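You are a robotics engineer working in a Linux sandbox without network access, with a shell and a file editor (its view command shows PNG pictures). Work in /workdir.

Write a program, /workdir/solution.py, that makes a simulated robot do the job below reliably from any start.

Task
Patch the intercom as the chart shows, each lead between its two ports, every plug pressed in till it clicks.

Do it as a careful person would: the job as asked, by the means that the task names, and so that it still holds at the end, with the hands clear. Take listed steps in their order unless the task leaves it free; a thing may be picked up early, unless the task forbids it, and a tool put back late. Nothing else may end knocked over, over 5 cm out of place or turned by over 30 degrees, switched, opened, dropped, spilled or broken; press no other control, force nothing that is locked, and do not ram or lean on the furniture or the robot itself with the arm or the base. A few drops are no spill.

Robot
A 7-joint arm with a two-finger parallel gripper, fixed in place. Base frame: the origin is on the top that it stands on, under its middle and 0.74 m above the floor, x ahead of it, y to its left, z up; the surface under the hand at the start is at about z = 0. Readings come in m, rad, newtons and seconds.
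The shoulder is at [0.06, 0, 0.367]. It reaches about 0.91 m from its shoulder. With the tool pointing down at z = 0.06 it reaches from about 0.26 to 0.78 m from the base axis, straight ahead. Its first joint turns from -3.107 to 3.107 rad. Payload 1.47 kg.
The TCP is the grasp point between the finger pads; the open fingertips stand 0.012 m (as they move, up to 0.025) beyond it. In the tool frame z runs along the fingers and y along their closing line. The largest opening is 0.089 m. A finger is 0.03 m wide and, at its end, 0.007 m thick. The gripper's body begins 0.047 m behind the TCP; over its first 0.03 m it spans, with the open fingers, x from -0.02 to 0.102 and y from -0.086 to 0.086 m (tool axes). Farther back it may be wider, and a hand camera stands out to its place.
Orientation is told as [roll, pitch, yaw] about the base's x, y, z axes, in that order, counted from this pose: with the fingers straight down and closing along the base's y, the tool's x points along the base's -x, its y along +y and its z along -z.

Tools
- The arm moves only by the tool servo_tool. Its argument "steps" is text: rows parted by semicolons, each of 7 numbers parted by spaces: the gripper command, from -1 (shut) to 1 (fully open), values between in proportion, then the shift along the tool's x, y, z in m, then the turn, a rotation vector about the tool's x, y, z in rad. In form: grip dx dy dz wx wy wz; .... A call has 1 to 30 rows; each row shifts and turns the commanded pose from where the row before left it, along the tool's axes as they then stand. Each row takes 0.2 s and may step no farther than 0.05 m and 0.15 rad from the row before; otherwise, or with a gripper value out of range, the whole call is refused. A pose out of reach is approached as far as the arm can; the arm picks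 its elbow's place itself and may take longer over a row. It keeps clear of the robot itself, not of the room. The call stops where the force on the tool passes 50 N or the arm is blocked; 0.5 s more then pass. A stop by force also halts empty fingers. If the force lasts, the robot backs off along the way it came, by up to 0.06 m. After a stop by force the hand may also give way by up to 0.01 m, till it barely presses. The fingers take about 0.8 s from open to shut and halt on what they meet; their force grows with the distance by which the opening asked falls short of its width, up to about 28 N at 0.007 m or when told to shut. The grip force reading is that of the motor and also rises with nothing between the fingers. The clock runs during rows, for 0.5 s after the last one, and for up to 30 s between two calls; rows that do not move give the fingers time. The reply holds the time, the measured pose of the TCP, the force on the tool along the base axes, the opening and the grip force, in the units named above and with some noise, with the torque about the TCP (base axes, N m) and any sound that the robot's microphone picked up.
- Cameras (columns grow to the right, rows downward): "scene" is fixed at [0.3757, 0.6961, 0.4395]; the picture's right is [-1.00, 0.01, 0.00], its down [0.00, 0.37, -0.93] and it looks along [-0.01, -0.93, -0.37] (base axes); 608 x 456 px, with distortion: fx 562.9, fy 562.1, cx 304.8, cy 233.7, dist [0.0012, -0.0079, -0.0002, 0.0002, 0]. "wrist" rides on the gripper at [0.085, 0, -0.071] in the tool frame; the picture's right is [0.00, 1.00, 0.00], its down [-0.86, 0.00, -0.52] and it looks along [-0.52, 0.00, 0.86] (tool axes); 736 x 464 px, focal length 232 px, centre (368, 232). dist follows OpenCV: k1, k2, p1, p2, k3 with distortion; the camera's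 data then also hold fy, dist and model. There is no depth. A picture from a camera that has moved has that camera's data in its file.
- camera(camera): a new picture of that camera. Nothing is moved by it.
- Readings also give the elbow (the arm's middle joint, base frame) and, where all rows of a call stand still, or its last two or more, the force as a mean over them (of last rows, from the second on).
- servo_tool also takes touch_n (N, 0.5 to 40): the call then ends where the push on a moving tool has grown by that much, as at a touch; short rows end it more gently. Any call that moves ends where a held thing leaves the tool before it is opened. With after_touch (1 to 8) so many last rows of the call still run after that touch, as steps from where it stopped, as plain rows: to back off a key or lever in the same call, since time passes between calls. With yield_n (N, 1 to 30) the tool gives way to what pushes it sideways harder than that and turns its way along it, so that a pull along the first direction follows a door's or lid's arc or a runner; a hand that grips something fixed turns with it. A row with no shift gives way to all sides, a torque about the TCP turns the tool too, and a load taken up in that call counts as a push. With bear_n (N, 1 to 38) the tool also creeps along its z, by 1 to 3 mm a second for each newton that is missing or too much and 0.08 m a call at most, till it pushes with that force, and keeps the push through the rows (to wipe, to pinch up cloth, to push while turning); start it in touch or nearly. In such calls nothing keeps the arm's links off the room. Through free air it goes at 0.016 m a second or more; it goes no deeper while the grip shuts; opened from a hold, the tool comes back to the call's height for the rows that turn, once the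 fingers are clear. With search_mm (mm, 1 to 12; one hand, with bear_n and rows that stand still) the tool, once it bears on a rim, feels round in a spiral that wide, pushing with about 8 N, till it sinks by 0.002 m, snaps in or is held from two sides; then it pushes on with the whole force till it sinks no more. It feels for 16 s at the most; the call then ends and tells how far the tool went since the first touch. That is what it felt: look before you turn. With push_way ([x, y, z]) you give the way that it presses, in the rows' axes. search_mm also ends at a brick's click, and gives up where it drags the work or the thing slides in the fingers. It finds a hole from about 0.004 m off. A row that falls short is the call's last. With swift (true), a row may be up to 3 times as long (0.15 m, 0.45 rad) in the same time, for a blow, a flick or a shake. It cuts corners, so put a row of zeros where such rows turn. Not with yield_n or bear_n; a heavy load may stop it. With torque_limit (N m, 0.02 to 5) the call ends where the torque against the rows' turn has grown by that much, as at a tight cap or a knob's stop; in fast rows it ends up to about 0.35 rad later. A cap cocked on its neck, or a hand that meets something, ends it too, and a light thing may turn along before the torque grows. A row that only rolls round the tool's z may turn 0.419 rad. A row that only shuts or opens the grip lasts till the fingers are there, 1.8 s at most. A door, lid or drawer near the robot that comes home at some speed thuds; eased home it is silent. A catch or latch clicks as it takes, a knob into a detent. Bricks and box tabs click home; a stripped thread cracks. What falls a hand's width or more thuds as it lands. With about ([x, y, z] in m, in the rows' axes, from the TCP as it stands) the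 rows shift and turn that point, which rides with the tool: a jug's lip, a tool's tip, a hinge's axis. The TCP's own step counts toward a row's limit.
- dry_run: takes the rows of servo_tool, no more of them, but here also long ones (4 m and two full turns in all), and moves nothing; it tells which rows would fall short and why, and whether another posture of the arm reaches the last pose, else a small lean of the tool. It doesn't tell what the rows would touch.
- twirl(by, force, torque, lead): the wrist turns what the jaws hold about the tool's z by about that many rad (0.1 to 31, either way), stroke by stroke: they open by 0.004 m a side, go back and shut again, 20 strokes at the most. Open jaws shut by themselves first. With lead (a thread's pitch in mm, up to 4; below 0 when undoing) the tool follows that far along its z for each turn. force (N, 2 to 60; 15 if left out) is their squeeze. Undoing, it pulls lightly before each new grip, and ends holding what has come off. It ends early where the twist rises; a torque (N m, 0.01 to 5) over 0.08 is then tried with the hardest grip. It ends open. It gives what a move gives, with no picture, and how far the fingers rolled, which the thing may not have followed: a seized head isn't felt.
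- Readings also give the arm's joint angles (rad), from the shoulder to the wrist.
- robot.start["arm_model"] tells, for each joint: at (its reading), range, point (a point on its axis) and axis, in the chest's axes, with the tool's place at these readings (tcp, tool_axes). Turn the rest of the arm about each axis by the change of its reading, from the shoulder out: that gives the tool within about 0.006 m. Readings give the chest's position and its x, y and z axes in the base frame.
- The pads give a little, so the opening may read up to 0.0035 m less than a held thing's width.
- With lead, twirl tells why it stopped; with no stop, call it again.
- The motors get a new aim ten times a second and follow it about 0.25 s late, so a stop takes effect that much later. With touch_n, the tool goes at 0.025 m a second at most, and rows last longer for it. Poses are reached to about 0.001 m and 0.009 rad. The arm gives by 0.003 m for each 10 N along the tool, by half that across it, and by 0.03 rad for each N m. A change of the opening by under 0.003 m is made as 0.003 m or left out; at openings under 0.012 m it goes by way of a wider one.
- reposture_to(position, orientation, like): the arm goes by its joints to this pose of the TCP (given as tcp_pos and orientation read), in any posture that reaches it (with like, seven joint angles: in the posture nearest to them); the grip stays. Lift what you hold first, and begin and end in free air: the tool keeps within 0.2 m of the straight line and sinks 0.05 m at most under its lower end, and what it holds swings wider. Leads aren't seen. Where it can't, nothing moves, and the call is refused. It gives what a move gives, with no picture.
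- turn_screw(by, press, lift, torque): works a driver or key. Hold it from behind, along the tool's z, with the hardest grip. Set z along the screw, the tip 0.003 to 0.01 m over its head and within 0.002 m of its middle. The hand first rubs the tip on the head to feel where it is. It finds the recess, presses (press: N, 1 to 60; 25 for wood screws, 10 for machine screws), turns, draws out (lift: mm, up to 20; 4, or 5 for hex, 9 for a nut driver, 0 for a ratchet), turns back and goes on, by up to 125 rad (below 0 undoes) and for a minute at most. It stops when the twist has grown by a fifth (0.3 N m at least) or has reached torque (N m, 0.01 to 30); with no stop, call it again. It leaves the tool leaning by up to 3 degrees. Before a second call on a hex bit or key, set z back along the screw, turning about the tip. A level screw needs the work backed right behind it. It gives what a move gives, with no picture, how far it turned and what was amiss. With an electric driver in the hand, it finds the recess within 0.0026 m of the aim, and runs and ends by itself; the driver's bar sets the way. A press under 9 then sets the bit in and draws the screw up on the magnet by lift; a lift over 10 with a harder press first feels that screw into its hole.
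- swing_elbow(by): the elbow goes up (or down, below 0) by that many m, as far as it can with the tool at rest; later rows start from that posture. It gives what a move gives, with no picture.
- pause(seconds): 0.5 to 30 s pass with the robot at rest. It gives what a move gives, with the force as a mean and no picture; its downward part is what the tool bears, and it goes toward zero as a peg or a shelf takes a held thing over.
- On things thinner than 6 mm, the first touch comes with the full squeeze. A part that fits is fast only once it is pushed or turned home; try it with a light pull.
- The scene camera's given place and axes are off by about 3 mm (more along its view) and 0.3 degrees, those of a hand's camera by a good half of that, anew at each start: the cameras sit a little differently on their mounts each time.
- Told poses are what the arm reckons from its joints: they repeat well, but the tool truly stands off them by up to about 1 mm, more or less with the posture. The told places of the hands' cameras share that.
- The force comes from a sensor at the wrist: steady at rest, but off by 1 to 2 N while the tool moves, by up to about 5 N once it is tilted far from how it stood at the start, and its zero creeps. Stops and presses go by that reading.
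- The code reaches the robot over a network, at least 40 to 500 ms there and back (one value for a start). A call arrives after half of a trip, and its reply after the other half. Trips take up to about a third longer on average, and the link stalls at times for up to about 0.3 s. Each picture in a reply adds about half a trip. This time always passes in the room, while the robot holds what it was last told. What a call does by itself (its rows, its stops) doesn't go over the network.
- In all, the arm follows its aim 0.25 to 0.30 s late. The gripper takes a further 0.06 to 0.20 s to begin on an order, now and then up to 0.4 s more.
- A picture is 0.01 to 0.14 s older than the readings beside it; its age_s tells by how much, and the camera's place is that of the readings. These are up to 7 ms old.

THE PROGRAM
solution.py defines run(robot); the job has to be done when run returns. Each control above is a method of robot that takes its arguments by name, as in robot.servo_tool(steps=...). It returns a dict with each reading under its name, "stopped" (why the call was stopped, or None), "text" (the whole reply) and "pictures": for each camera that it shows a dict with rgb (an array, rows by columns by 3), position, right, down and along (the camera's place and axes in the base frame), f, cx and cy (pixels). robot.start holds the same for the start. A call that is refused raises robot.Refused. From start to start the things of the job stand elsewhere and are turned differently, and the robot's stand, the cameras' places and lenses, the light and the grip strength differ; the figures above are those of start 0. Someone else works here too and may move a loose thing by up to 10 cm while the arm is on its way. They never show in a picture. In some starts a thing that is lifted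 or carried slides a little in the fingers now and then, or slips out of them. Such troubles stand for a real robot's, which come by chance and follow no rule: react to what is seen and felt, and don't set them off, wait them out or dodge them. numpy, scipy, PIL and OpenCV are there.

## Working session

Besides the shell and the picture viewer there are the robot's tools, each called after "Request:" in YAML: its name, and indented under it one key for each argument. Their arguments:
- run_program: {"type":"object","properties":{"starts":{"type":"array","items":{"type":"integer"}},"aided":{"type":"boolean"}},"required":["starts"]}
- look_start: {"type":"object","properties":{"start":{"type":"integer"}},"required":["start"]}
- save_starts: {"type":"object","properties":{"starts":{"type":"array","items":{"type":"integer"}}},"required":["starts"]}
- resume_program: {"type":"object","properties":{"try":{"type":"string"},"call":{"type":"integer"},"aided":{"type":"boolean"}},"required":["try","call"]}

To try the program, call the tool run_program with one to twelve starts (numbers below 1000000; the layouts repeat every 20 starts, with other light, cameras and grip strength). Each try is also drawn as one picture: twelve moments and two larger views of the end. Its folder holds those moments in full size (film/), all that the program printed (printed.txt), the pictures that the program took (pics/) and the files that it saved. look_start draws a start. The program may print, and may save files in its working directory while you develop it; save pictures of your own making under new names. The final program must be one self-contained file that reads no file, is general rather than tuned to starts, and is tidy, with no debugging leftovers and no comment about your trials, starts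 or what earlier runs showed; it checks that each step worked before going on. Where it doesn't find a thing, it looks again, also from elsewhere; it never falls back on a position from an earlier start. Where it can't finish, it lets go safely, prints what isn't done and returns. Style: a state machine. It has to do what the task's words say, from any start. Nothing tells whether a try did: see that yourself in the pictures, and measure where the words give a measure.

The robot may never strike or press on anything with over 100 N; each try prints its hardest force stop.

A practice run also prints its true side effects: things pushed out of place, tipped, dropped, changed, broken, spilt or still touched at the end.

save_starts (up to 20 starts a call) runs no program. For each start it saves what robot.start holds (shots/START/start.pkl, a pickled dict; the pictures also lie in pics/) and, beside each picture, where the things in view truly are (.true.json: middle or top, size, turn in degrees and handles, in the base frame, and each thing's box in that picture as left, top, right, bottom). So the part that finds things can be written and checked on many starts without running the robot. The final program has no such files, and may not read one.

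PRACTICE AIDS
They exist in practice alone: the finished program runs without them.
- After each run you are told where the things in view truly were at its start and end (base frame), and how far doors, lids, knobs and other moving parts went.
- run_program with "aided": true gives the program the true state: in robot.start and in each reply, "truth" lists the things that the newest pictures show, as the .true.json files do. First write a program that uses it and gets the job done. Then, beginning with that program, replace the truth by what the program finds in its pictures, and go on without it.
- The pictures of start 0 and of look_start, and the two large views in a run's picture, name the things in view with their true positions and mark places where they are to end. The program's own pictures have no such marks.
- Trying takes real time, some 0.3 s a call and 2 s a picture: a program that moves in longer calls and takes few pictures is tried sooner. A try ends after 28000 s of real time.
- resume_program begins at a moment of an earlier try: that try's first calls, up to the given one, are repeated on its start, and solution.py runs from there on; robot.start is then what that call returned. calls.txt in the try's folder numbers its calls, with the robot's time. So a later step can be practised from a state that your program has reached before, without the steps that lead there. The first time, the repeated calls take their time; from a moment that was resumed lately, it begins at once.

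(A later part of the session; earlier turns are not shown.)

Request:
run_program:
  starts: [0,1,2,3,4,5,8,9,10,13,17,19]
  aided: true

```text
start 0: the program ran to its end; ended at 10 s after 9 calls; force stops 0; side effects: none; picture: runs/011_start0/film.png
truly, at the start (base frame, m): red patch lead middle [0.39, 0.085, 0.003]; red plug middle [0.29, 0.147, 0.007], turned -111.0 degrees; red plug middle [0.275, 0.107, 0.007], turned -111.0 degrees; blue patch lead middle [0.176, -0.455, 0.004]; blue plug middle [0.113, -0.355, 0.007], turned -136.0 degrees; blue plug middle [0.082, -0.387, 0.007], turned -140.0 degrees; yellow patch lead middle [0.501, -0.109, 0.003]; yellow plug middle [0.466, -0.034, 0.007], turned -144.0 degrees; yellow plug middle [0.432, -0.059, 0.007], turned -144.0 degrees; green patch lead middle [0.067, -0.379, 0.003]; orange patch lead middle [0.583, -0.032, 0.003]; orange plug middle [0.556, 0.077, 0.007], turned -165.0 degrees; orange plug middle [0.515, 0.066, 0.007], turned -165.0 degrees; patch chart middle [0.5, -0.3, 0.133], turned -135.0 degrees
truly, at the end (base frame, m): red patch lead middle [0.39, 0.085, 0.003]; red plug middle [0.29, 0.147, 0.007], turned -111.0 degrees; red plug middle [0.275, 0.107, 0.007], turned -111.0 degrees; blue patch lead middle [0.176, -0.455, 0.004]; blue plug middle [0.113, -0.355, 0.007], turned -136.0 degrees; blue plug middle [0.082, -0.387, 0.007], turned -140.0 degrees; yellow patch lead middle [0.501, -0.109, 0.003]; yellow plug middle [0.466, -0.034, 0.007], turned -144.0 degrees; yellow plug middle [0.432, -0.059, 0.007], turned -144.0 degrees; green patch lead middle [0.067, -0.379, 0.003]; orange patch lead middle [0.583, -0.032, 0.003]; orange plug middle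 [0.556, 0.077, 0.007], turned -165.0 degrees; orange plug middle [0.515, 0.066, 0.007], turned -165.0 degrees
10.1

start 1: the program ran to its end; ended at 14 s after 9 calls; force stops 0; side effects: none; picture: runs/011_start1/film.png
truly, at the start (base frame, m): red patch lead middle [0.243, 0.538, 0.003]; red plug middle [0.126, 0.53, 0.007], turned -75.0 degrees; red plug middle [0.137, 0.489, 0.007], turned -75.0 degrees; blue patch lead middle [0.262, 0.087, 0.004]; blue plug middle [0.175, 0.072, 0.007], turned -52.0 degrees; yellow patch lead middle [0.45, 0.538, 0.003]; yellow plug middle [0.337, 0.506, 0.007], turned -64.0 degrees; yellow plug middle [0.355, 0.469, 0.007], turned -64.0 degrees; green patch lead middle [0.446, -0.074, 0.003]; green plug middle [0.326, -0.082, 0.007], turned -59.0 degrees; green plug middle [0.348, -0.118, 0.007], turned -59.0 degrees; orange patch lead middle [0.232, 0.647, 0.003]; orange plug middle [0.115, 0.636, 0.007], turned -74.0 degrees; orange plug middle [0.127, 0.596, 0.007], turned -74.0 degrees; patch chart middle [0.567, 0.161, 0.133], turned -92.0 degrees
truly, at the end (base frame, m): red patch lead middle [0.243, 0.538, 0.003]; red plug middle [0.126, 0.53, 0.007], turned -75.0 degrees; red plug middle [0.137, 0.489, 0.007], turned -75.0 degrees; blue patch lead middle [0.262, 0.087, 0.004]; blue plug middle [0.175, 0.072, 0.007], turned -52.0 degrees; yellow patch lead middle [0.45, 0.538, 0.003]; yellow plug middle [0.337, 0.506, 0.007], turned -64.0 degrees; yellow plug middle [0.355, 0.469, 0.007], turned -64.0 degrees; green patch lead middle [0.446, -0.074, 0.003]; green plug middle [0.326, -0.082, 0.007], turned -59.0 degrees; green plug middle [0.348, -0.118, 0.007], turned -59.0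 degrees; orange patch lead middle [0.232, 0.647, 0.003]; orange plug middle [0.115, 0.636, 0.007], turned -74.0 degrees; orange plug middle [0.127, 0.596, 0.007], turned -74.0 degrees
13.4

start 2: the program ran to its end; ended at 16 s after 9 calls; force stops 0; side effects: none; picture: runs/011_start2/film.png
truly, at the start (base frame, m): red patch lead middle [0.513, 0.145, 0.003]; red plug middle [0.419, 0.215, 0.007], turned -116.0 degrees; red plug middle [0.401, 0.178, 0.007], turned -116.0 degrees; blue patch lead middle [0.104, -0.325, 0.003]; blue plug middle [0.108, -0.208, 0.007], turned -171.0 degrees; blue plug middle [0.066, -0.214, 0.007], turned -171.0 degrees; yellow patch lead middle [0.413, 0.08, 0.003]; yellow plug middle [0.303, 0.12, 0.007], turned -100.0 degrees; yellow plug middle [0.296, 0.079, 0.007], turned -100.0 degrees; green patch lead middle [0.115, -0.473, 0.003]; green plug middle [0.064, -0.367, 0.007], turned -144.0 degrees; green plug middle [0.03, -0.392, 0.007], turned -144.0 degrees; orange patch lead middle [0.717, 0.098, 0.003]; orange plug middle [0.622, 0.166, 0.007], turned -116.0 degrees; orange plug middle [0.605, 0.131, 0.007], turned -118.0 degrees; patch chart middle [0.46, -0.382, 0.133], turned -134.0 degrees
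truly, at the end (base frame, m): red patch lead middle [0.513, 0.145, 0.003]; red plug middle [0.419, 0.215, 0.007], turned -116.0 degrees; red plug middle [0.401, 0.178, 0.007], turned -116.0 degrees; blue patch lead middle [0.104, -0.325, 0.003]; blue plug middle [0.108, -0.208, 0.007], turned -171.0 degrees; blue plug middle [0.066, -0.214, 0.007], turned -171.0 degrees; yellow patch lead middle [0.413, 0.08, 0.003]; yellow plug middle [0.303, 0.12, 0.007], turned -100.0 degrees; yellow plug middle [0.296, 0.079, 0.007], turned -100.0 degrees; green patch lead middle [0.115, -0.473, 0.003]; green plug middle [0.064, -0.367, 0.007], turned -144.0 degrees; green plug middle [0.03, -0.392, 0.007], turned -144.0 degrees; orange patch lead middle [0.717, 0.098, 0.003]; orange plug middle [0.622, 0.166, 0.007], turned -116.0 degrees; orange plug middle [0.605, 0.131, 0.007], turned -118.0 degrees
15.4

start 3: the program ran to its end; ended at 12 s after 9 calls; force stops 0; side effects: none; picture: runs/011_start3/film.png
truly, at the start (base frame, m): red patch lead middle [0.34, 0.234, 0.003]; red plug middle [0.262, 0.147, 0.007], turned -51.0 degrees; blue patch lead middle [0.229, -0.314, 0.003]; blue plug middle [0.118, -0.294, 0.007], turned -53.0 degrees; blue plug middle [0.143, -0.327, 0.007], turned -53.0 degrees; yellow patch lead middle [0.277, 0.06, 0.003]; yellow plug middle [0.16, 0.058, 0.007], turned -99.0 degrees; green patch lead middle [0.403, -0.521, 0.003]; green plug middle [0.29, -0.492, 0.007], turned -94.0 degrees; green plug middle [0.287, -0.534, 0.007], turned -94.0 degrees; orange patch lead middle [0.338, 0.31, 0.003]; patch chart middle [0.606, -0.25, 0.133], turned -95.0 degrees
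truly, at the end (base frame, m): red patch lead middle [0.34, 0.234, 0.003]; red plug middle [0.236, 0.18, 0.007], turned -51.0 degrees; red plug middle [0.262, 0.147, 0.007], turned -51.0 degrees; blue patch lead middle [0.229, -0.314, 0.003]; blue plug middle [0.118, -0.294, 0.007], turned -53.0 degrees; blue plug middle [0.143, -0.327, 0.007], turned -53.0 degrees; yellow patch lead middle [0.277, 0.06, 0.003]; yellow plug middle [0.167, 0.1, 0.007], turned -99.0 degrees; yellow plug middle [0.16, 0.058, 0.007], turned -99.0 degrees; green patch lead middle [0.403, -0.521, 0.003]; green plug middle [0.29, -0.492, 0.007], turned -94.0 degrees; green plug middle [0.287, -0.534, 0.007], turned -94.0 degrees; orange patch lead middle [0.338, 0.31, 0.003]; orange plug middle [0.225, 0.281, 0.007], turned -67.0 degrees; orange plug middle [0.242, 0.243, 0.007], turned -66.0 degrees
11.8

start 4: the program ran to its end; ended at 14 s after 9 calls; force stops 0; side effects: none; picture: runs/011_start4/film.png
truly, at the start (base frame, m): red patch lead middle [0.437, 0.109, 0.003]; red plug middle [0.332, 0.159, 0.007], turned -105.0 degrees; red plug middle [0.321, 0.118, 0.007], turned -105.0 degrees; blue patch lead middle [0.438, -0.399, 0.003]; blue plug middle [0.32, -0.407, 0.007], turned -57.0 degrees; blue plug middle [0.343, -0.442, 0.007], turned -57.0 degrees; yellow patch lead middle [0.338, 0.049, 0.003]; yellow plug middle [0.223, 0.067, 0.007], turned -89.0 degrees; yellow plug middle [0.224, 0.025, 0.007], turned -89.0 degrees; green patch lead middle [0.267, -0.588, 0.003]; green plug middle [0.178, -0.513, 0.007], turned -119.0 degrees; green plug middle [0.157, -0.55, 0.007], turned -119.0 degrees; orange patch lead middle [0.487, 0.282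, 0.003]; orange plug middle [0.37, 0.284, 0.007], turned -81.0 degrees; orange plug middle [0.377, 0.243, 0.007], turned -81.0 degrees; patch chart middle [0.602, -0.238, 0.133], turned -86.0 degrees
truly, at the end (base frame, m): red patch lead middle [0.437, 0.109, 0.003]; red plug middle [0.332, 0.159, 0.007], turned -105.0 degrees; red plug middle [0.321, 0.118, 0.007], turned -105.0 degrees; blue patch lead middle [0.438, -0.399, 0.003]; blue plug middle [0.32, -0.407, 0.007], turned -57.0 degrees; blue plug middle [0.343, -0.442, 0.007], turned -57.0 degrees; yellow patch lead middle [0.338, 0.049, 0.003]; yellow plug middle [0.223, 0.067, 0.007], turned -89.0 degrees; yellow plug middle [0.224, 0.025, 0.007], turned -89.0 degrees; green patch lead middle [0.267, -0.588, 0.003]; green plug middle [0.178, -0.513, 0.007], turned -119.0 degrees; green plug middle [0.157, -0.55, 0.007], turned -119.0 degrees; orange patch lead middle [0.487, 0.282, 0.003]; orange plug middle [0.37, 0.284, 0.007], turned -81.0 degrees; orange plug middle [0.377, 0.243, 0.007], turned -81.0 degrees
13.1

start 5: the program ran to its end; ended at 10 s after 9 calls; force stops 0; side effects: none; picture: runs/011_start5/film.png
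truly, at the start (base frame, m): red patch lead middle [0.284, 0.393, 0.003]; red plug middle [0.209, 0.482, 0.007], turned -130.0 degrees; red plug middle [0.183, 0.45, 0.007], turned -130.0 degrees; blue patch lead middle [0.399, -0.081, 0.003]; blue plug middle [0.289, -0.042, 0.007], turned -99.0 degrees; blue plug middle [0.282, -0.083, 0.007], turned -99.0 degrees; yellow patch lead middle [0.275, 0.31, 0.005]; yellow plug middle [0.177, 0.348, 0.007], turned -122.0 degrees; yellow plug middle [0.155, 0.312, 0.007], turned -122.0 degrees; green patch lead middle [0.455, -0.162, 0.003]; green plug middle [0.341, -0.127, 0.007], turned -88.0 degrees; green plug middle [0.342, -0.169, 0.007], turned -88.0 degrees; orange patch lead middle [0.247, 0.579, 0.003]; orange plug middle [0.13, 0.577, 0.007], turned -79.0 degrees; orange plug middle [0.138, 0.536, 0.007], turned -79.0 degrees
truly, at the end (base frame, m): red patch lead middle [0.284, 0.393, 0.003]; red plug middle [0.209, 0.482, 0.007], turned -130.0 degrees; red plug middle [0.183, 0.45, 0.007], turned -130.0 degrees; blue patch lead middle [0.399, -0.081, 0.003]; blue plug middle [0.289, -0.042, 0.007], turned -99.0 degrees; blue plug middle [0.282, -0.083, 0.007], turned -99.0 degrees; yellow patch lead middle [0.275, 0.31, 0.005]; yellow plug middle [0.177, 0.348, 0.007], turned -122.0 degrees; yellow plug middle [0.155, 0.312, 0.007], turned -122.0 degrees; green patch lead middle [0.455, -0.162, 0.003]; green plug middle [0.341, -0.127, 0.007], turned -88.0 degrees; green plug middle [0.342, -0.169, 0.007], turned -88.0 degrees; orange patch lead middle [0.247, 0.579, 0.003]; orange plug middle [0.13, 0.577, 0.007], turned -79.0 degrees; orange plug middle [0.138, 0.536, 0.007], turned -79.0 degrees
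9.7

start 8: the program ran to its end; ended at 15 s after 9 calls; force stops 0; side effects: none; picture: runs/011_start8/film.png
truly, at the start (base frame, m): red patch lead middle [0.236, 0.239, 0.003]; red plug middle [0.168, 0.144, 0.007], turned -25.0 degrees; red plug middle [0.206, 0.126, 0.007], turned -25.0 degrees; blue patch lead middle [0.521, -0.206, 0.003]; blue plug middle [0.411, -0.247, 0.007], turned -33.0 degrees; blue plug middle [0.446, -0.27, 0.007], turned -33.0 degrees; yellow patch lead middle [0.308, 0.062, 0.003]; yellow plug middle [0.2, 0.039, 0.007], turned -81.0 degrees; yellow plug middle [0.206, -0.002, 0.007], turned -81.0 degrees; green patch lead middle [0.628, -0.298, 0.003]; green plug middle [0.511, -0.291, 0.007], turned -84.0 degrees; green plug middle [0.516, -0.332, 0.007], turned -84.0 degrees; orange patch lead middle [0.197, 0.385, 0.003]; orange plug middle [0.132, 0.287, 0.007], turned -23.0 degrees; orange plug middle [0.171, 0.271, 0.007], turned -23.0 degrees; patch chart middle [0.644, 0.148, 0.133], turned -48.0 degrees
truly, at the end (base frame, m): red patch lead middle [0.236, 0.239, 0.003]; red plug middle [0.168, 0.144, 0.007], turned -25.0 degrees; red plug middle [0.206, 0.126, 0.007], turned -25.0 degrees; blue patch lead middle [0.521, -0.206, 0.003]; blue plug middle [0.411, -0.247, 0.007], turned -33.0 degrees; blue plug middle [0.446, -0.27, 0.007], turned -33.0 degrees; yellow patch lead middle [0.308, 0.062, 0.003]; yellow plug middle [0.2, 0.039, 0.007], turned -81.0 degrees; yellow plug middle [0.206, -0.002, 0.007], turned -81.0 degrees; green patch lead middle [0.628, -0.298, 0.003]; green plug middle [0.511, -0.291, 0.007], turned -84.0 degrees; green plug middle [0.516, -0.332,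 0.007], turned -84.0 degrees; orange patch lead middle [0.197, 0.385, 0.003]; orange plug middle [0.132, 0.287, 0.007], turned -23.0 degrees; orange plug middle [0.171, 0.271, 0.007], turned -23.0 degrees
14.1

start 9: the program ran to its end; ended at 12 s after 9 calls; force stops 0; side effects: none; picture: runs/011_start9/film.png
truly, at the start (base frame, m): red patch lead middle [0.366, 0.204, 0.005]; red plug middle [0.248, 0.232, 0.007], turned -95.0 degrees; red plug middle [0.253, 0.18, 0.007], turned -90.0 degrees; blue patch lead middle [0.384, -0.334, 0.003]; blue plug middle [0.284, -0.287, 0.007], turned -78.0 degrees; blue plug middle [0.293, -0.329, 0.007], turned -78.0 degrees; yellow patch lead middle [0.366, 0.169, 0.005]; yellow plug middle [0.267, 0.103, 0.007], turned -48.0 degrees; yellow plug middle [0.3, 0.076, 0.007], turned -48.0 degrees; green patch lead middle [0.274, -0.362, 0.003]; green plug middle [0.182, -0.287, 0.007], turned -109.0 degrees; green plug middle [0.168, -0.327, 0.007], turned -109.0 degrees; orange patch lead middle [0.357, 0.279, 0.003]; orange plug middle [0.252, 0.331, 0.007], turned -106.0 degrees; orange plug middle [0.241, 0.291, 0.007], turned -106.0 degrees; patch chart middle [0.521, -0.177, 0.133], turned -80.0 degrees
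truly, at the end (base frame, m): red patch lead middle [0.366, 0.204, 0.005]; red plug middle [0.248, 0.232, 0.007], turned -95.0 degrees; red plug middle [0.253, 0.18, 0.007], turned -90.0 degrees; blue patch lead middle [0.384, -0.334, 0.003]; blue plug middle [0.284, -0.287, 0.007], turned -78.0 degrees; blue plug middle [0.293, -0.329, 0.007], turned -78.0 degrees; yellow patch lead middle [0.366, 0.169, 0.005]; yellow plug middle [0.267, 0.103, 0.007], turned -48.0 degrees; yellow plug middle [0.3, 0.076, 0.007], turned -48.0 degrees; green patch lead middle [0.274, -0.362, 0.003]; green plug middle [0.182, -0.287, 0.007], turned -109.0 degrees; green plug middle [0.168, -0.327, 0.007], turned -109.0 degrees; orange patch lead middle [0.357, 0.279, 0.003]; orange plug middle [0.252, 0.331, 0.007], turned -106.0 degrees; orange plug middle [0.241, 0.291, 0.007], turned -106.0 degrees; patch chart middle [0.521, -0.177, 0.133], turned -80.0 degrees
11.5

start 10: the program ran to its end; ended at 11 s after 9 calls; force stops 0; side effects: none; picture: runs/011_start10/film.png
truly, at the start (base frame, m): red patch lead middle [0.275, 0.232, 0.006]; red plug middle [0.169, 0.268, 0.007], turned -107.0 degrees; red plug middle [0.156, 0.228, 0.007], turned -107.0 degrees; blue patch lead middle [0.418, -0.249, 0.003]; blue plug middle [0.328, -0.209, 0.007], turned -80.0 degrees; blue plug middle [0.335, -0.251, 0.007], turned -80.0 degrees; yellow patch lead middle [0.382, 0.227, 0.003]; yellow plug middle [0.269, 0.197, 0.007], turned -65.0 degrees; yellow plug middle [0.287, 0.159, 0.007], turned -65.0 degrees; green patch lead middle [0.263, -0.314, 0.003]; green plug middle [0.159, -0.262, 0.007], turned -107.0 degrees; green plug middle [0.147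, -0.302, 0.007], turned -107.0 degrees; orange patch lead middle [0.449, 0.362, 0.003]; orange plug middle [0.334, 0.381, 0.007], turned -89.0 degrees; orange plug middle [0.334, 0.339, 0.007], turned -89.0 degrees
truly, at the end (base frame, m): red patch lead middle [0.275, 0.232, 0.006]; red plug middle [0.169, 0.268, 0.007], turned -107.0 degrees; red plug middle [0.156, 0.228, 0.007], turned -107.0 degrees; blue patch lead middle [0.418, -0.249, 0.003]; blue plug middle [0.328, -0.209, 0.007], turned -80.0 degrees; blue plug middle [0.335, -0.251, 0.007], turned -80.0 degrees; yellow patch lead middle [0.382, 0.227, 0.003]; yellow plug middle [0.269, 0.197, 0.007], turned -65.0 degrees; yellow plug middle [0.287, 0.159, 0.007], turned -65.0 degrees; green patch lead middle [0.263, -0.314, 0.003]; green plug middle [0.159, -0.262, 0.007], turned -107.0 degrees; green plug middle [0.147, -0.302, 0.007], turned -107.0 degrees; orange patch lead middle [0.449, 0.362, 0.003]; orange plug middle [0.334, 0.381, 0.007], turned -89.0 degrees; orange plug middle [0.334, 0.339, 0.007], turned -89.0 degrees
10.9

start 13: the program ran to its end; ended at 10 s after 9 calls; force stops 0; side effects: none; picture: runs/011_start13/film.png
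truly, at the start (base frame, m): red patch lead middle [0.289, 0.023, 0.004]; blue patch lead middle [0.287, -0.49, 0.003]; blue plug middle [0.17, -0.502, 0.007], turned -72.0 degrees; blue plug middle [0.183, -0.542, 0.007], turned -72.0 degrees; yellow patch lead middle [0.282, -0.044, 0.005]; yellow plug middle [0.172, -0.079, 0.007], turned -61.0 degrees; yellow plug middle [0.19, -0.117, 0.007], turned -62.0 degrees; green patch lead middle [0.16, -0.58, 0.003]; green plug middle [0.043, -0.606, 0.007], turned -53.0 degrees; green plug middle [0.068, -0.64, 0.007], turned -53.0 degrees; orange patch lead middle [0.288, 0.179, 0.003]; orange plug middle [0.212, 0.091, 0.007], turned -51.0 degrees
truly, at the end (base frame, m): red patch lead middle [0.289, 0.023, 0.004]; red plug middle [0.173, 0.038, 0.007], turned -90.0 degrees; red plug middle [0.176, -0.002, 0.007], turned -85.0 degrees; blue patch lead middle [0.287, -0.49, 0.003]; blue plug middle [0.17, -0.502, 0.007], turned -72.0 degrees; blue plug middle [0.183, -0.542, 0.007], turned -72.0 degrees; yellow patch lead middle [0.282, -0.044, 0.005]; yellow plug middle [0.172, -0.079, 0.007], turned -61.0 degrees; yellow plug middle [0.19, -0.117, 0.007], turned -62.0 degrees; green patch lead middle [0.16, -0.58, 0.003]; green plug middle [0.043, -0.606, 0.007], turned -53.0 degrees; green plug middle [0.068, -0.64, 0.007], turned -53.0 degrees; orange patch lead middle [0.288, 0.179, 0.003]; orange plug middle [0.186, 0.123, 0.007], turned -51.0 degrees; orange plug middle [0.212, 0.091, 0.007], turned -51.0 degrees
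9.9

start 17: the program ran to its end; ended at 10 s after 9 calls; force stops 0; side effects: none; picture: runs/011_start17/film.png
truly, at the start (base frame, m): red patch lead middle [0.165, 0.327, 0.003]; red plug middle [0.055, 0.366, 0.007], turned -99.0 degrees; red plug middle [0.048, 0.324, 0.007], turned -99.0 degrees; blue patch lead middle [0.383, -0.123, 0.003]; blue plug middle [0.27, -0.119, 0.007], turned -66.0 degrees; blue plug middle [0.287, -0.157, 0.007], turned -66.0 degrees; yellow patch lead middle [0.39, 0.349, 0.003]; yellow plug middle [0.287, 0.294, 0.007], turned -51.0 degrees; yellow plug middle [0.313, 0.261, 0.007], turned -51.0 degrees; green patch lead middle [0.345, -0.269, 0.003]; orange patch lead middle [0.312, 0.508, 0.003]; orange plug middle [0.203, 0.55, 0.007], turned -101.0 degrees; orange plug middle [0.196, 0.508, 0.007], turned -101.0 degrees; patch chart middle [0.525, 0.082, 0.133], turned -85.0 degrees
truly, at the end (base frame, m): red patch lead middle [0.165, 0.327, 0.003]; red plug middle [0.055, 0.366, 0.007], turned -99.0 degrees; red plug middle [0.048, 0.324, 0.007], turned -99.0 degrees; blue plug middle [0.27, -0.119, 0.007], turned -66.0 degrees; blue plug middle [0.287, -0.157, 0.007], turned -66.0 degrees; yellow patch lead middle [0.39, 0.349, 0.003]; yellow plug middle [0.287, 0.294, 0.007], turned -51.0 degrees; yellow plug middle [0.313, 0.261, 0.007], turned -51.0 degrees; green patch lead middle [0.345, -0.269, 0.003]; orange patch lead middle [0.312, 0.508, 0.003]; orange plug middle [0.203, 0.55, 0.007], turned -101.0 degrees; orange plug middle [0.196, 0.508, 0.007], turned -101.0 degrees
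10.1

start 19: the program ran to its end; ended at 13 s after 9 calls; force stops 0; side effects: none; picture: runs/011_start19/film.png
truly, at the start (base frame, m): red patch lead middle [0.2, 0.071, 0.004]; red plug middle [0.172, 0.005, 0.007], turned -70.0 degrees; red plug middle [0.186, -0.034, 0.007], turned -70.0 degrees; blue patch lead middle [0.558, -0.194, 0.003]; blue plug middle [0.464, -0.265, 0.007], turned -38.0 degrees; blue plug middle [0.497, -0.291, 0.007], turned -38.0 degrees; yellow patch lead middle [0.305, 0.144, 0.003]; yellow plug middle [0.224, 0.059, 0.007], turned -34.0 degrees; yellow plug middle [0.259, 0.036, 0.007], turned -34.0 degrees; green patch lead middle [0.768, -0.147, 0.003]; green plug middle [0.675, -0.222, 0.007], turned -28.0 degrees; green plug middle [0.712, -0.242, 0.007], turned -28.0 degrees; orange patch lead middle [0.272, 0.363, 0.003]; orange plug middle [0.188, 0.281, 0.007], turned -35.0 degrees; orange plug middle [0.222, 0.257, 0.007], turned -35.0 degrees; patch chart middle [0.694, 0.103, 0.133], turned -47.0 degrees
truly, at the end (base frame, m): red patch lead middle [0.2, 0.071, 0.004]; red plug middle [0.172, 0.005, 0.007], turned -70.0 degrees; red plug middle [0.186, -0.034, 0.007], turned -70.0 degrees; blue patch lead middle [0.558, -0.194, 0.003]; blue plug middle [0.464, -0.265, 0.007], turned -38.0 degrees; blue plug middle [0.497, -0.291, 0.007], turned -38.0 degrees; yellow patch lead middle [0.305, 0.144, 0.003]; yellow plug middle [0.224, 0.059, 0.007], turned -34.0 degrees; yellow plug middle [0.259, 0.036, 0.007], turned -34.0 degrees; green patch lead middle [0.768, -0.147, 0.003]; green plug middle [0.675, -0.222, 0.007], turned -28.0 degrees; green plug middle [0.712, -0.242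, 0.007], turned -28.0 degrees; orange patch lead middle [0.272, 0.363, 0.003]; orange plug middle [0.188, 0.281, 0.007], turned -35.0 degrees; orange plug middle [0.222, 0.257, 0.007], turned -35.0 degrees
12.3
```

```bash
cd /workdir; ls -l --time-style=full-iso runs/*/o0.png | cut -c30-
```

```text
92 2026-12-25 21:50:33.172374602 +0000 runs/011_start0/o0.png
56 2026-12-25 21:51:09.256372982 +0000 runs/011_start1/o0.png
95 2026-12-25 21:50:53.828373675 +0000 runs/011_start10/o0.png
44 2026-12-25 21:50:51.708373770 +0000 runs/011_start13/o0.png
26 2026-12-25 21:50:30.184374736 +0000 runs/011_start17/o0.png
07 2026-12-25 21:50:50.836373809 +0000 runs/011_start19/o0.png
69 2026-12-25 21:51:08.980372994 +0000 runs/011_start2/o0.png
86 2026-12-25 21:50:52.120373751 +0000 runs/011_start3/o0.png
49 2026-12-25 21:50:31.208374690 +0000 runs/011_start4/o0.png
33 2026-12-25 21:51:11.924372862 +0000 runs/011_start5/o0.png
01 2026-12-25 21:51:09.160372986 +0000 runs/011_start8/o0.png
49 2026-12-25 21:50:33.944374568 +0000 runs/011_start9/o0.png
```

```bash
cd /workdir; ls; ls dev runs | head -100; cat dev/lib0.py dev/kin0.py
```

```text
dev
pics
runs
shots
solution.py
start0
dev:
exp3.py
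exp4.py
exp5.py
exp6.py
exp7.py
geo.py
kin0.py
lib0.py
m1.py
m2.py
m3.py
mont.py
scene_0.png
scene_12.png
scene_18.png
scene_6.png
sheet.py
tr.py
v.png
v2.png
wrist_0.png
wrist_12.png
wrist_18.png
wrist_6.png

runs:
002_start4
003_start4
004_start4
005_start4
006_start4
007_start4
008_start4
009_start4
010_start4
011_start0
011_start1
011_start10
011_start13
011_start17
011_start19
011_start2
011_start3
011_start4
011_start5
011_start8
011_start9
import numpy as np, cv2, pickle, time
from scipy.spatial.transform import Rotation as Rot
R0=np.diag([-1.,1.,-1.])
def rot_of(o): return Rot.from_euler('xyz',o).as_matrix()@R0
def ori_of(R): return Rot.from_matrix(R@R0).as_euler('xyz')
def Rz(a): return Rot.from_rotvec([0,0,a]).as_matrix()
def Ry(a): return Rot.from_rotvec([0,a,0]).as_matrix()
def unit(v): v=np.asarray(v,float); return v/np.linalg.norm(v)
KNOWN=['stopped', 'text', 'time', 'tcp_pos', 'orientation', 'wrist_force', 'torque', 'gripper_width', 'finger_force', 'joint angles', 'elbow', "joints allow a turn about the tool's z of", 'chest position', 'chest axes', 'truth', 'pictures','mean force']
class Arm:
    def __init__(s,robot):
        s.r=robot; s.last=robot.start; s.grip=1.0 if s.last['gripper_width']>0.08 else -1.0 if s.last['finger_force']>5 else 2*s.last['gripper_width']/0.089-1; s.sync()
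    def sync(s): s.cp,s.cR=s.p,s.R
    @property
    def p(s): return np.array(s.last['tcp_pos'])
    @property
    def R(s): return rot_of(s.last['orientation'])
    def rows(s,way,step=0.04,turn=0.14):
        p,R=s.cp,s.cR; out=[]
        for q,Q in way:
            q=np.asarray(q,float)
            w=Rot.from_matrix(R.T@Q).as_rotvec()
            n=int(max(1,np.ceil(np.linalg.norm(q-p)/step),np.ceil(np.linalg.norm(w)/turn)))
            d=(q-p)/n
            for i in range(n):
                out.append([s.grip,*(R.T@d),*(w/n)]); R=R@Rot.from_rotvec(w/n).as_matrix()
            p=q
        return out
    def send(s,rows,**k):
        for i in range(0,len(rows),30):
            t=time.time()
            s.last=s.r.servo_tool(steps='; '.join(' '.join(f'{v:.5f}' for v in r) for r in rows[i:i+30]),**k)
            for r in rows[i:i+30]: s.cp=s.cp+s.cR@np.array(r[1:4]); s.cR=s.cR@Rot.from_rotvec(r[4:]).as_matrix()
            s.show(f'r{len(rows[i:i+30])} {time.time()-t:.0f}s')
            if s.last['stopped'] or 'bear_n' in k: s.sync(); break
        return s.last
    def show(s,tag=''):
        l=s.last
        print(tag,'t',l['time'],'p',l['tcp_pos'],'e',((s.p-s.cp)*1000).round(1),'o',l['orientation'],'F',l['wrist_force'],'w',l['gripper_width'],(l['stopped'] or '')[:70],{k:v for k,v in l.items() if k not in KNOWN and not k.startswith('stopped')} or '')
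    def go(s,p,R=None,step=0.04,turn=0.14,**k):
        return s.send(s.rows([(p,s.cR if R is None else R)],step,turn),**k)
    def jaws(s,w,n=1):
        s.grip=float(np.clip(2*w/0.089-1,-1,1)); return s.send([[s.grip,0,0,0,0,0,0]]*n)
    def pic(s,name,cam='wrist'):
        t=time.time()
        r=s.r.camera(camera=cam); p=r['pictures'][cam]
        d=dict(p); d['read']={k:v for k,v in s.last.items() if k not in('pictures',)}; d['truth']=r.get('truth')
        pickle.dump(d,open(f'{name}.pkl','wb')); cv2.imwrite(f'{name}.png',p['rgb'][...,::-1])
        s.truth=r.get('truth')
        return d
def rodr(a,t):
    K=np.array([[0,-a[2],a[1]],[a[2],0,-a[0]],[-a[1],a[0],0]]); return np.eye(3)+np.sin(t)*K+(1-np.cos(t))*K@K
class Kin:
    def __init__(s,start):
        m=start['arm_model']; s.at=np.array(m['at']); c=np.array(start['chest position'])
        s.P=np.array(m['point'])+c; A=np.array(m['axis'],float); s.A=A/np.linalg.norm(A,axis=1)[:,None]
        s.tcp=np.array(m['tcp'])+c; s.T=Rot.from_matrix(np.array(m['tool_axes']).T).as_matrix(); s.lim=np.array(m['range'])
    def fk(s,q):
        R=np.eye(3);t=np.zeros(3);P=np.zeros((7,3));A=np.zeros((7,3))
        for i in range(7):
            P[i]=R@s.P[i]+t;A[i]=R@s.A[i]
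            Q=rodr(s.A[i],q[i]-s.at[i]); t=t+R@(s.P[i]-Q@s.P[i]);R=R@Q
        return R@s.tcp+t,R@s.T,P,A
    def ik(s,p,R,q,it=80):
        q=np.array(q,float); w=np.array([0,0,1.,0,.3,0,0])
        for k in range(it):
            x,Q,P,A=s.fk(q)
            e=np.r_[p-x,0.3*Rot.from_matrix(R@Q.T).as_rotvec()]
            J=np.vstack([np.cross(A,x-P).T,0.3*A.T])
            Ji=J.T@np.linalg.inv(J@J.T+1e-4*np.eye(6))
            d=Ji@e
            if k<it-10: d+=(np.eye(7)-Ji@J)@(-0.3*w*q)
            q=np.clip(q+d/max(1,np.abs(d).max()/0.3),s.lim[:,0]+.05,s.lim[:,1]-.05)
        return q,np.linalg.norm(e)
    def best(s,p,R):
        out=[]
        for j7 in(-2.2,0,2.2):
            q,e=s.ik(np.array(p),R,[np.arctan2(p[1],p[0]-.06),0.3,0,2,0,1,j7])
            if e<1e-3: out.append(q)
        return min(out,key=lambda q:q[2]**2+.3*q[4]**2+.1*q[6]**2) if out else None
def grasp_frame(n,u,al):
    n=np.array(n,float);u=np.array(u,float)
    z=np.cos(al)*n-np.sin(al)*u; x=np.sin(al)*n+np.cos(al)*u
    return np.column_stack([x,np.cross(z,x),z])
def repost(a,k,p,R):
    q=k.best(p,R); print('q',None if q is None else q.round(2))
    a.last=a.r.reposture_to(position=[float(v) for v in p],orientation=[float(v) for v in ori_of(R)],like=[float(v) for v in q]); a.sync(); a.show('repost'); print(a.last['joint angles'])
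def plugs(a):
    T=[t for t in a.truth if 'plug' in t['name'] and a.col in t['name']]
    print('     ',[(t['centre'],t['yaw'],t['tilt']) for t in T]); return T
def jmove(a,k,p,R,q1=None,n=8,**kw):
    q0=np.array(a.last['joint angles']); q1=k.best(np.array(p),R) if q1 is None else q1
    p0=a.p; way=[]
    for t in np.linspace(0,1,n+1)[1:-1]:
        x,Q,_,_=k.fk(q0+(q1-q0)*t); way.append((p0+(np.array(p)-p0)*t,Q))
    way.append((p,R)); a.send(a.rows(way),**kw); print(a.last['joint angles'],q1.round(2))
```

```bash
cd /workdir; cat dev/exp5.py dev/exp6.py dev/exp7.py dev/geo.py dev/mont.py
```

```text
Z=np.array([0,0,1.])
def down(yaw): return grasp_frame([np.cos(yaw),np.sin(yaw),0],Z,np.pi/2)
def held(a,tag):
    a.pic(tag); T=plugs(a); t=min(T,key=lambda t:np.linalg.norm(np.array(t['centre'])-a.p))
    y=np.radians(t['yaw']-90); ti=np.radians(t['tilt']); n=np.array([np.cos(y)*np.sin(ti),np.sin(y)*np.sin(ti),-np.cos(ti)])
    c=a.R.T@(np.array(t['centre'])-a.p); n=a.R.T@n; al=np.arctan2(n[0],n[2]); print('      in hand',(c*1000).round(1),round(np.degrees(al),1)); return c,al
def pick(a,k,c,ang,al,s1):
    n=np.array([np.cos(ang),np.sin(ang),0]); R=grasp_frame(n,Z,al)
    c1=np.array(c)+n*(0.0105+s1); c1[2]=0.001
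    tcp=c1+0.015*R[:,0]-0.025*R[:,2]
    repost(a,k,tcp+[0,0,0.15],R); a.grip=2*0.036/0.089-1
    a.send(a.rows([(tcp+[0,0,0.01],R)])+[[a.grip,*(R.T@[0,0,-0.005]),0,0,0]]*2); a.jaws(0)
    return tcp,R
def pivot(a,W,Y):
    Rw=down(0)
    c,al=held(a,'p0')
    for i in range(6):
        tip=c+0.0245*np.array([np.sin(al),0,np.cos(al)])+0.004*np.array([np.cos(al),0,-np.sin(al)])
        z=0.055-0.009+tip[2]
        if i==0: a.send(a.rows([([W-tip[0]-0.01,Y,z+0.03],Rw),([W-tip[0]-0.005,Y,z],Rw)]))
        da=min(al-0.05,0.3)
        a.go([W-tip[0]+0.03*(np.sin(al)-np.sin(al-da))+0.005,Y,z+0.03*(np.cos(al-da)-np.cos(al))],Rw,step=0.003)
        c,al=held(a,f'p{i+1}')
        if al<0.2: break
    a.send(a.rows([(a.cp+[-0.012,0,0.0],a.cR),(a.cp+[-0.012,0,0.04],a.cR)]))
def run(robot):
    a=Arm(robot); k=Kin(robot.start); a.col='blue'
    tcp,R=pick(a,k,[0.32,-0.407,0.007],np.radians(-147),np.radians(50),-0.018)
    a.go(tcp+[0,0,0.10],R); held(a,'h0')
    jmove(a,k,[0.30,-0.325,0.15],down(0)); a.pic('s0','scene')
    pivot(a,0.3405,-0.325)
    c,al=held(a,'h1'); a.pic('s1','scene')
    R=Ry(al)@down(0); tip=c+0.0245*np.array([np.sin(al),0,np.cos(al)]); tip[1]=0
    P=np.array([0.389,-0.1507,0.055])
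    a.send(a.rows([(a.cp+[0,0,0.04],R),(P+[0,0,0.08]-R@tip,R),(P+[0,0,0.02]-R@tip,R)])); held(a,'h2'); a.pic('s2','scene')
Z=np.array([0,0,1.])
def down(yaw): return grasp_frame([np.cos(yaw),np.sin(yaw),0],Z,np.pi/2)
def held(a,tag):
    a.pic(tag); T=plugs(a); t=min(T,key=lambda t:np.linalg.norm(np.array(t['centre'])-a.p))
    y=np.radians(t['yaw']-90); ti=np.radians(t['tilt']); n=np.array([np.cos(y)*np.sin(ti),np.sin(y)*np.sin(ti),-np.cos(ti)])
    c=a.R.T@(np.array(t['centre'])-a.p); n=a.R.T@n; al=np.arctan2(n[0],n[2]); print('      in hand',(c*1000).round(1),round(np.degrees(al),1)); return c,al
def pick(a,k,c,ang,al,s1):
    n=np.array([np.cos(ang),np.sin(ang),0]); R=grasp_frame(n,Z,al)
    c1=np.array(c)+n*(0.0105+s1); c1[2]=0.001
    tcp=c1+0.015*R[:,0]-0.025*R[:,2]
    repost(a,k,tcp+[0,0,0.15],R); a.grip=2*0.036/0.089-1
    a.send(a.rows([(tcp+[0,0,0.01],R)])+[[a.grip,*(R.T@[0,0,-0.005]),0,0,0]]*2); a.jaws(0)
    return tcp,R

def pivot(a,W,Y,goal=0.05):
    Rw=down(0)
    c,al=held(a,'p0')
    c=c[[0,2]]; nn=lambda al:np.array([np.sin(al),np.cos(al)]); uu=lambda al:np.array([np.cos(al),-np.sin(al)])
    Pv=c-0.0085*nn(al)+0.003*uu(al)
    K=lambda b:Pv+0.033*nn(b)+0.001*uu(b)
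    at=lambda b,pre:(np.array([W-K(b)[0]+pre,Y,0.055-0.009+K(b)[1]]),Rw)
    p,_=at(al,-0.006)
    a.send(a.rows([(p+[-0.005,0,0.03],Rw),(p,Rw)]))
    a.send(a.rows([at(b,0.0048/np.cos(b)) for b in np.linspace(al,goal,8)],step=0.003))
    c,al=held(a,'p1')
    a.send(a.rows([(a.cp+[-0.015,0,0.0],a.cR),(a.cp+[-0.015,0,0.04],a.cR)]))
def run(robot):
    a=Arm(robot); k=Kin(robot.start); a.col='blue'
    pivot(a,0.3405,-0.325)
    c,al=held(a,'h1'); a.pic('s1','scene')
    R=Ry(al)@down(0); tip=c+0.0245*np.array([np.sin(al),0,np.cos(al)]); tip[1]=0
    P=np.array([0.389,-0.1507,0.055])
    a.send(a.rows([(a.cp+[0,0,0.04],R),(P+[0,0,0.08]-R@tip,R),(P+[0,0,0.02]-R@tip,R)])); held(a,'h2'); a.pic('s2','scene')
    a.go(P+[0,0,0.003]-R@tip,R,step=0.005)
    a.go(P+[0,0,-0.016]-R@tip,R,step=0.002,touch_n=4); held(a,'h3')
    a.send([[-1,0,0,0,0,0,0]]*3,bear_n=25,search_mm=4); print(a.last['text'][:400]); held(a,'h4')
Z=np.array([0,0,1.])
def down(yaw): return grasp_frame([np.cos(yaw),np.sin(yaw),0],Z,np.pi/2)
def run(robot):
    a=Arm(robot); k=Kin(robot.start); a.show=lambda *x:None
    a.go([*a.p[:2],0.37])
    bs=np.radians([-66,-22,22,66]); 
    if a.p[1]>0: bs=bs[::-1]
    for i,b in enumerate(bs):
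        R=Rz(b)@Ry(-0.35)@down(0); p=[0.06+0.40*np.cos(b),0.40*np.sin(b),0.36]
        q=k.best(np.array(p),R)
        a.last=robot.reposture_to(position=[float(v) for v in p],orientation=[float(v) for v in ori_of(R)],like=[float(v) for v in q]); a.sync()
        a.pic(f'o{i}')
    print(a.last['time'])
import pickle,numpy as np,cv2
def load(f): return pickle.load(open(f,'rb'))
def axes(p): return np.array([p['right'],p['down'],p['along']],float)
def proj(p,X):
    c=(np.asarray(X,float)-p['position'])@axes(p).T
    return np.stack([p['cx']+p['f']*c[...,0]/c[...,2],p['cy']+p.get('fy',p['f'])*c[...,1]/c[...,2]],-1)
def ray(p,uv):
    uv=np.asarray(uv,float)
    return np.stack([(uv[...,0]-p['cx'])/p['f'],(uv[...,1]-p['cy'])/p['f'],np.ones(uv.shape[:-1])],-1)@axes(p)
def hit(p,uv,z):
    r=ray(p,uv); return p['position']+r*((z-p['position'][2])/r[...,2:3])
def tri(obs):
    A=np.zeros((3,3));b=np.zeros(3)
    for p,uv in obs:
        r=ray(p,uv);r/=np.linalg.norm(r);M=np.eye(3)-np.outer(r,r);A+=M;b+=M@p['position']
    return np.linalg.solve(A,b)
def ortho(p,c,z,sx,sy,res,ang=0):
    u,v=np.meshgrid((np.arange(int(sx/res))+.5)*res-sx/2,(np.arange(int(sy/res))+.5)*res-sy/2)
    ca,sa=np.cos(ang),np.sin(ang)
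    X=np.stack([c[0]+u*ca+v*sa,c[1]+u*sa-v*ca,np.full_like(u,z)],-1)
    uv=proj(p,X).astype(np.float32)
    return cv2.remap(p['rgb'],uv[...,0],uv[...,1],cv2.INTER_CUBIC)
import sys,cv2,numpy as np,glob
# mont.py dir cols scale name[:x0,y0,x1,y1] ...
d=sys.argv[1]; d=sorted(glob.glob(f'/workdir/runs/{d}*'))[-1] if not d.startswith('/') else d
cols=int(sys.argv[2]); sc=float(sys.argv[3]); ims=[]
for a in sys.argv[4:]:
    n,*c=a.split(':')
    for f in sorted(glob.glob(f'{d}/{n}.png')):
        im=cv2.imread(f)
        if c: x0,y0,x1,y1=map(int,c[0].split(',')); im=im[y0:y1,x0:x1]
        im=cv2.resize(im,None,fx=sc,fy=sc,interpolation=cv2.INTER_CUBIC if sc>1 else cv2.INTER_AREA)
        im=cv2.convertScaleAbs(im,alpha=min(2.0,max(1,220/np.percentile(im,98))))
        cv2.putText(im,f.split('/')[-1][:-4],(3,14),0,0.5,(0,255,255),1); ims.append(im)
H=max(i.shape[0] for i in ims);W=max(i.shape[1] for i in ims)
rows=-(-len(ims)//cols); o=np.zeros((rows*H,cols*W,3),np.uint8)
for i,im in enumerate(ims): o[i//cols*H:i//cols*H+im.shape[0],i%cols*W:i%cols*W+im.shape[1]]=im
cv2.imwrite('/workdir/dev/v.png',o)
```

View /workdir/start0/pics/000_scene.png

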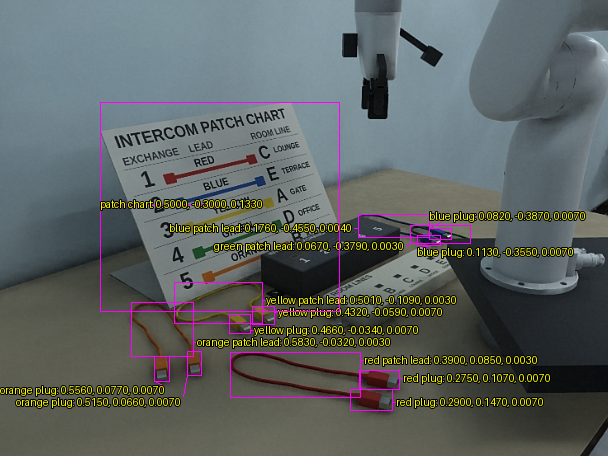

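```bash
cd /workdir/dev; python3 - <<'E'
import cv2,numpy as np
rows=[]
for s in (0,1,2):
    rows.append(np.hstack([cv2.resize(cv2.imread(f'../runs/011_start{s}/o{i}.png'),None,fx=.66,fy=.66,interpolation=cv2.INTER_AREA) for i in range(4)]))
cv2.imwrite('v.png',np.vstack(rows))
E
```

```text
(no output)
```

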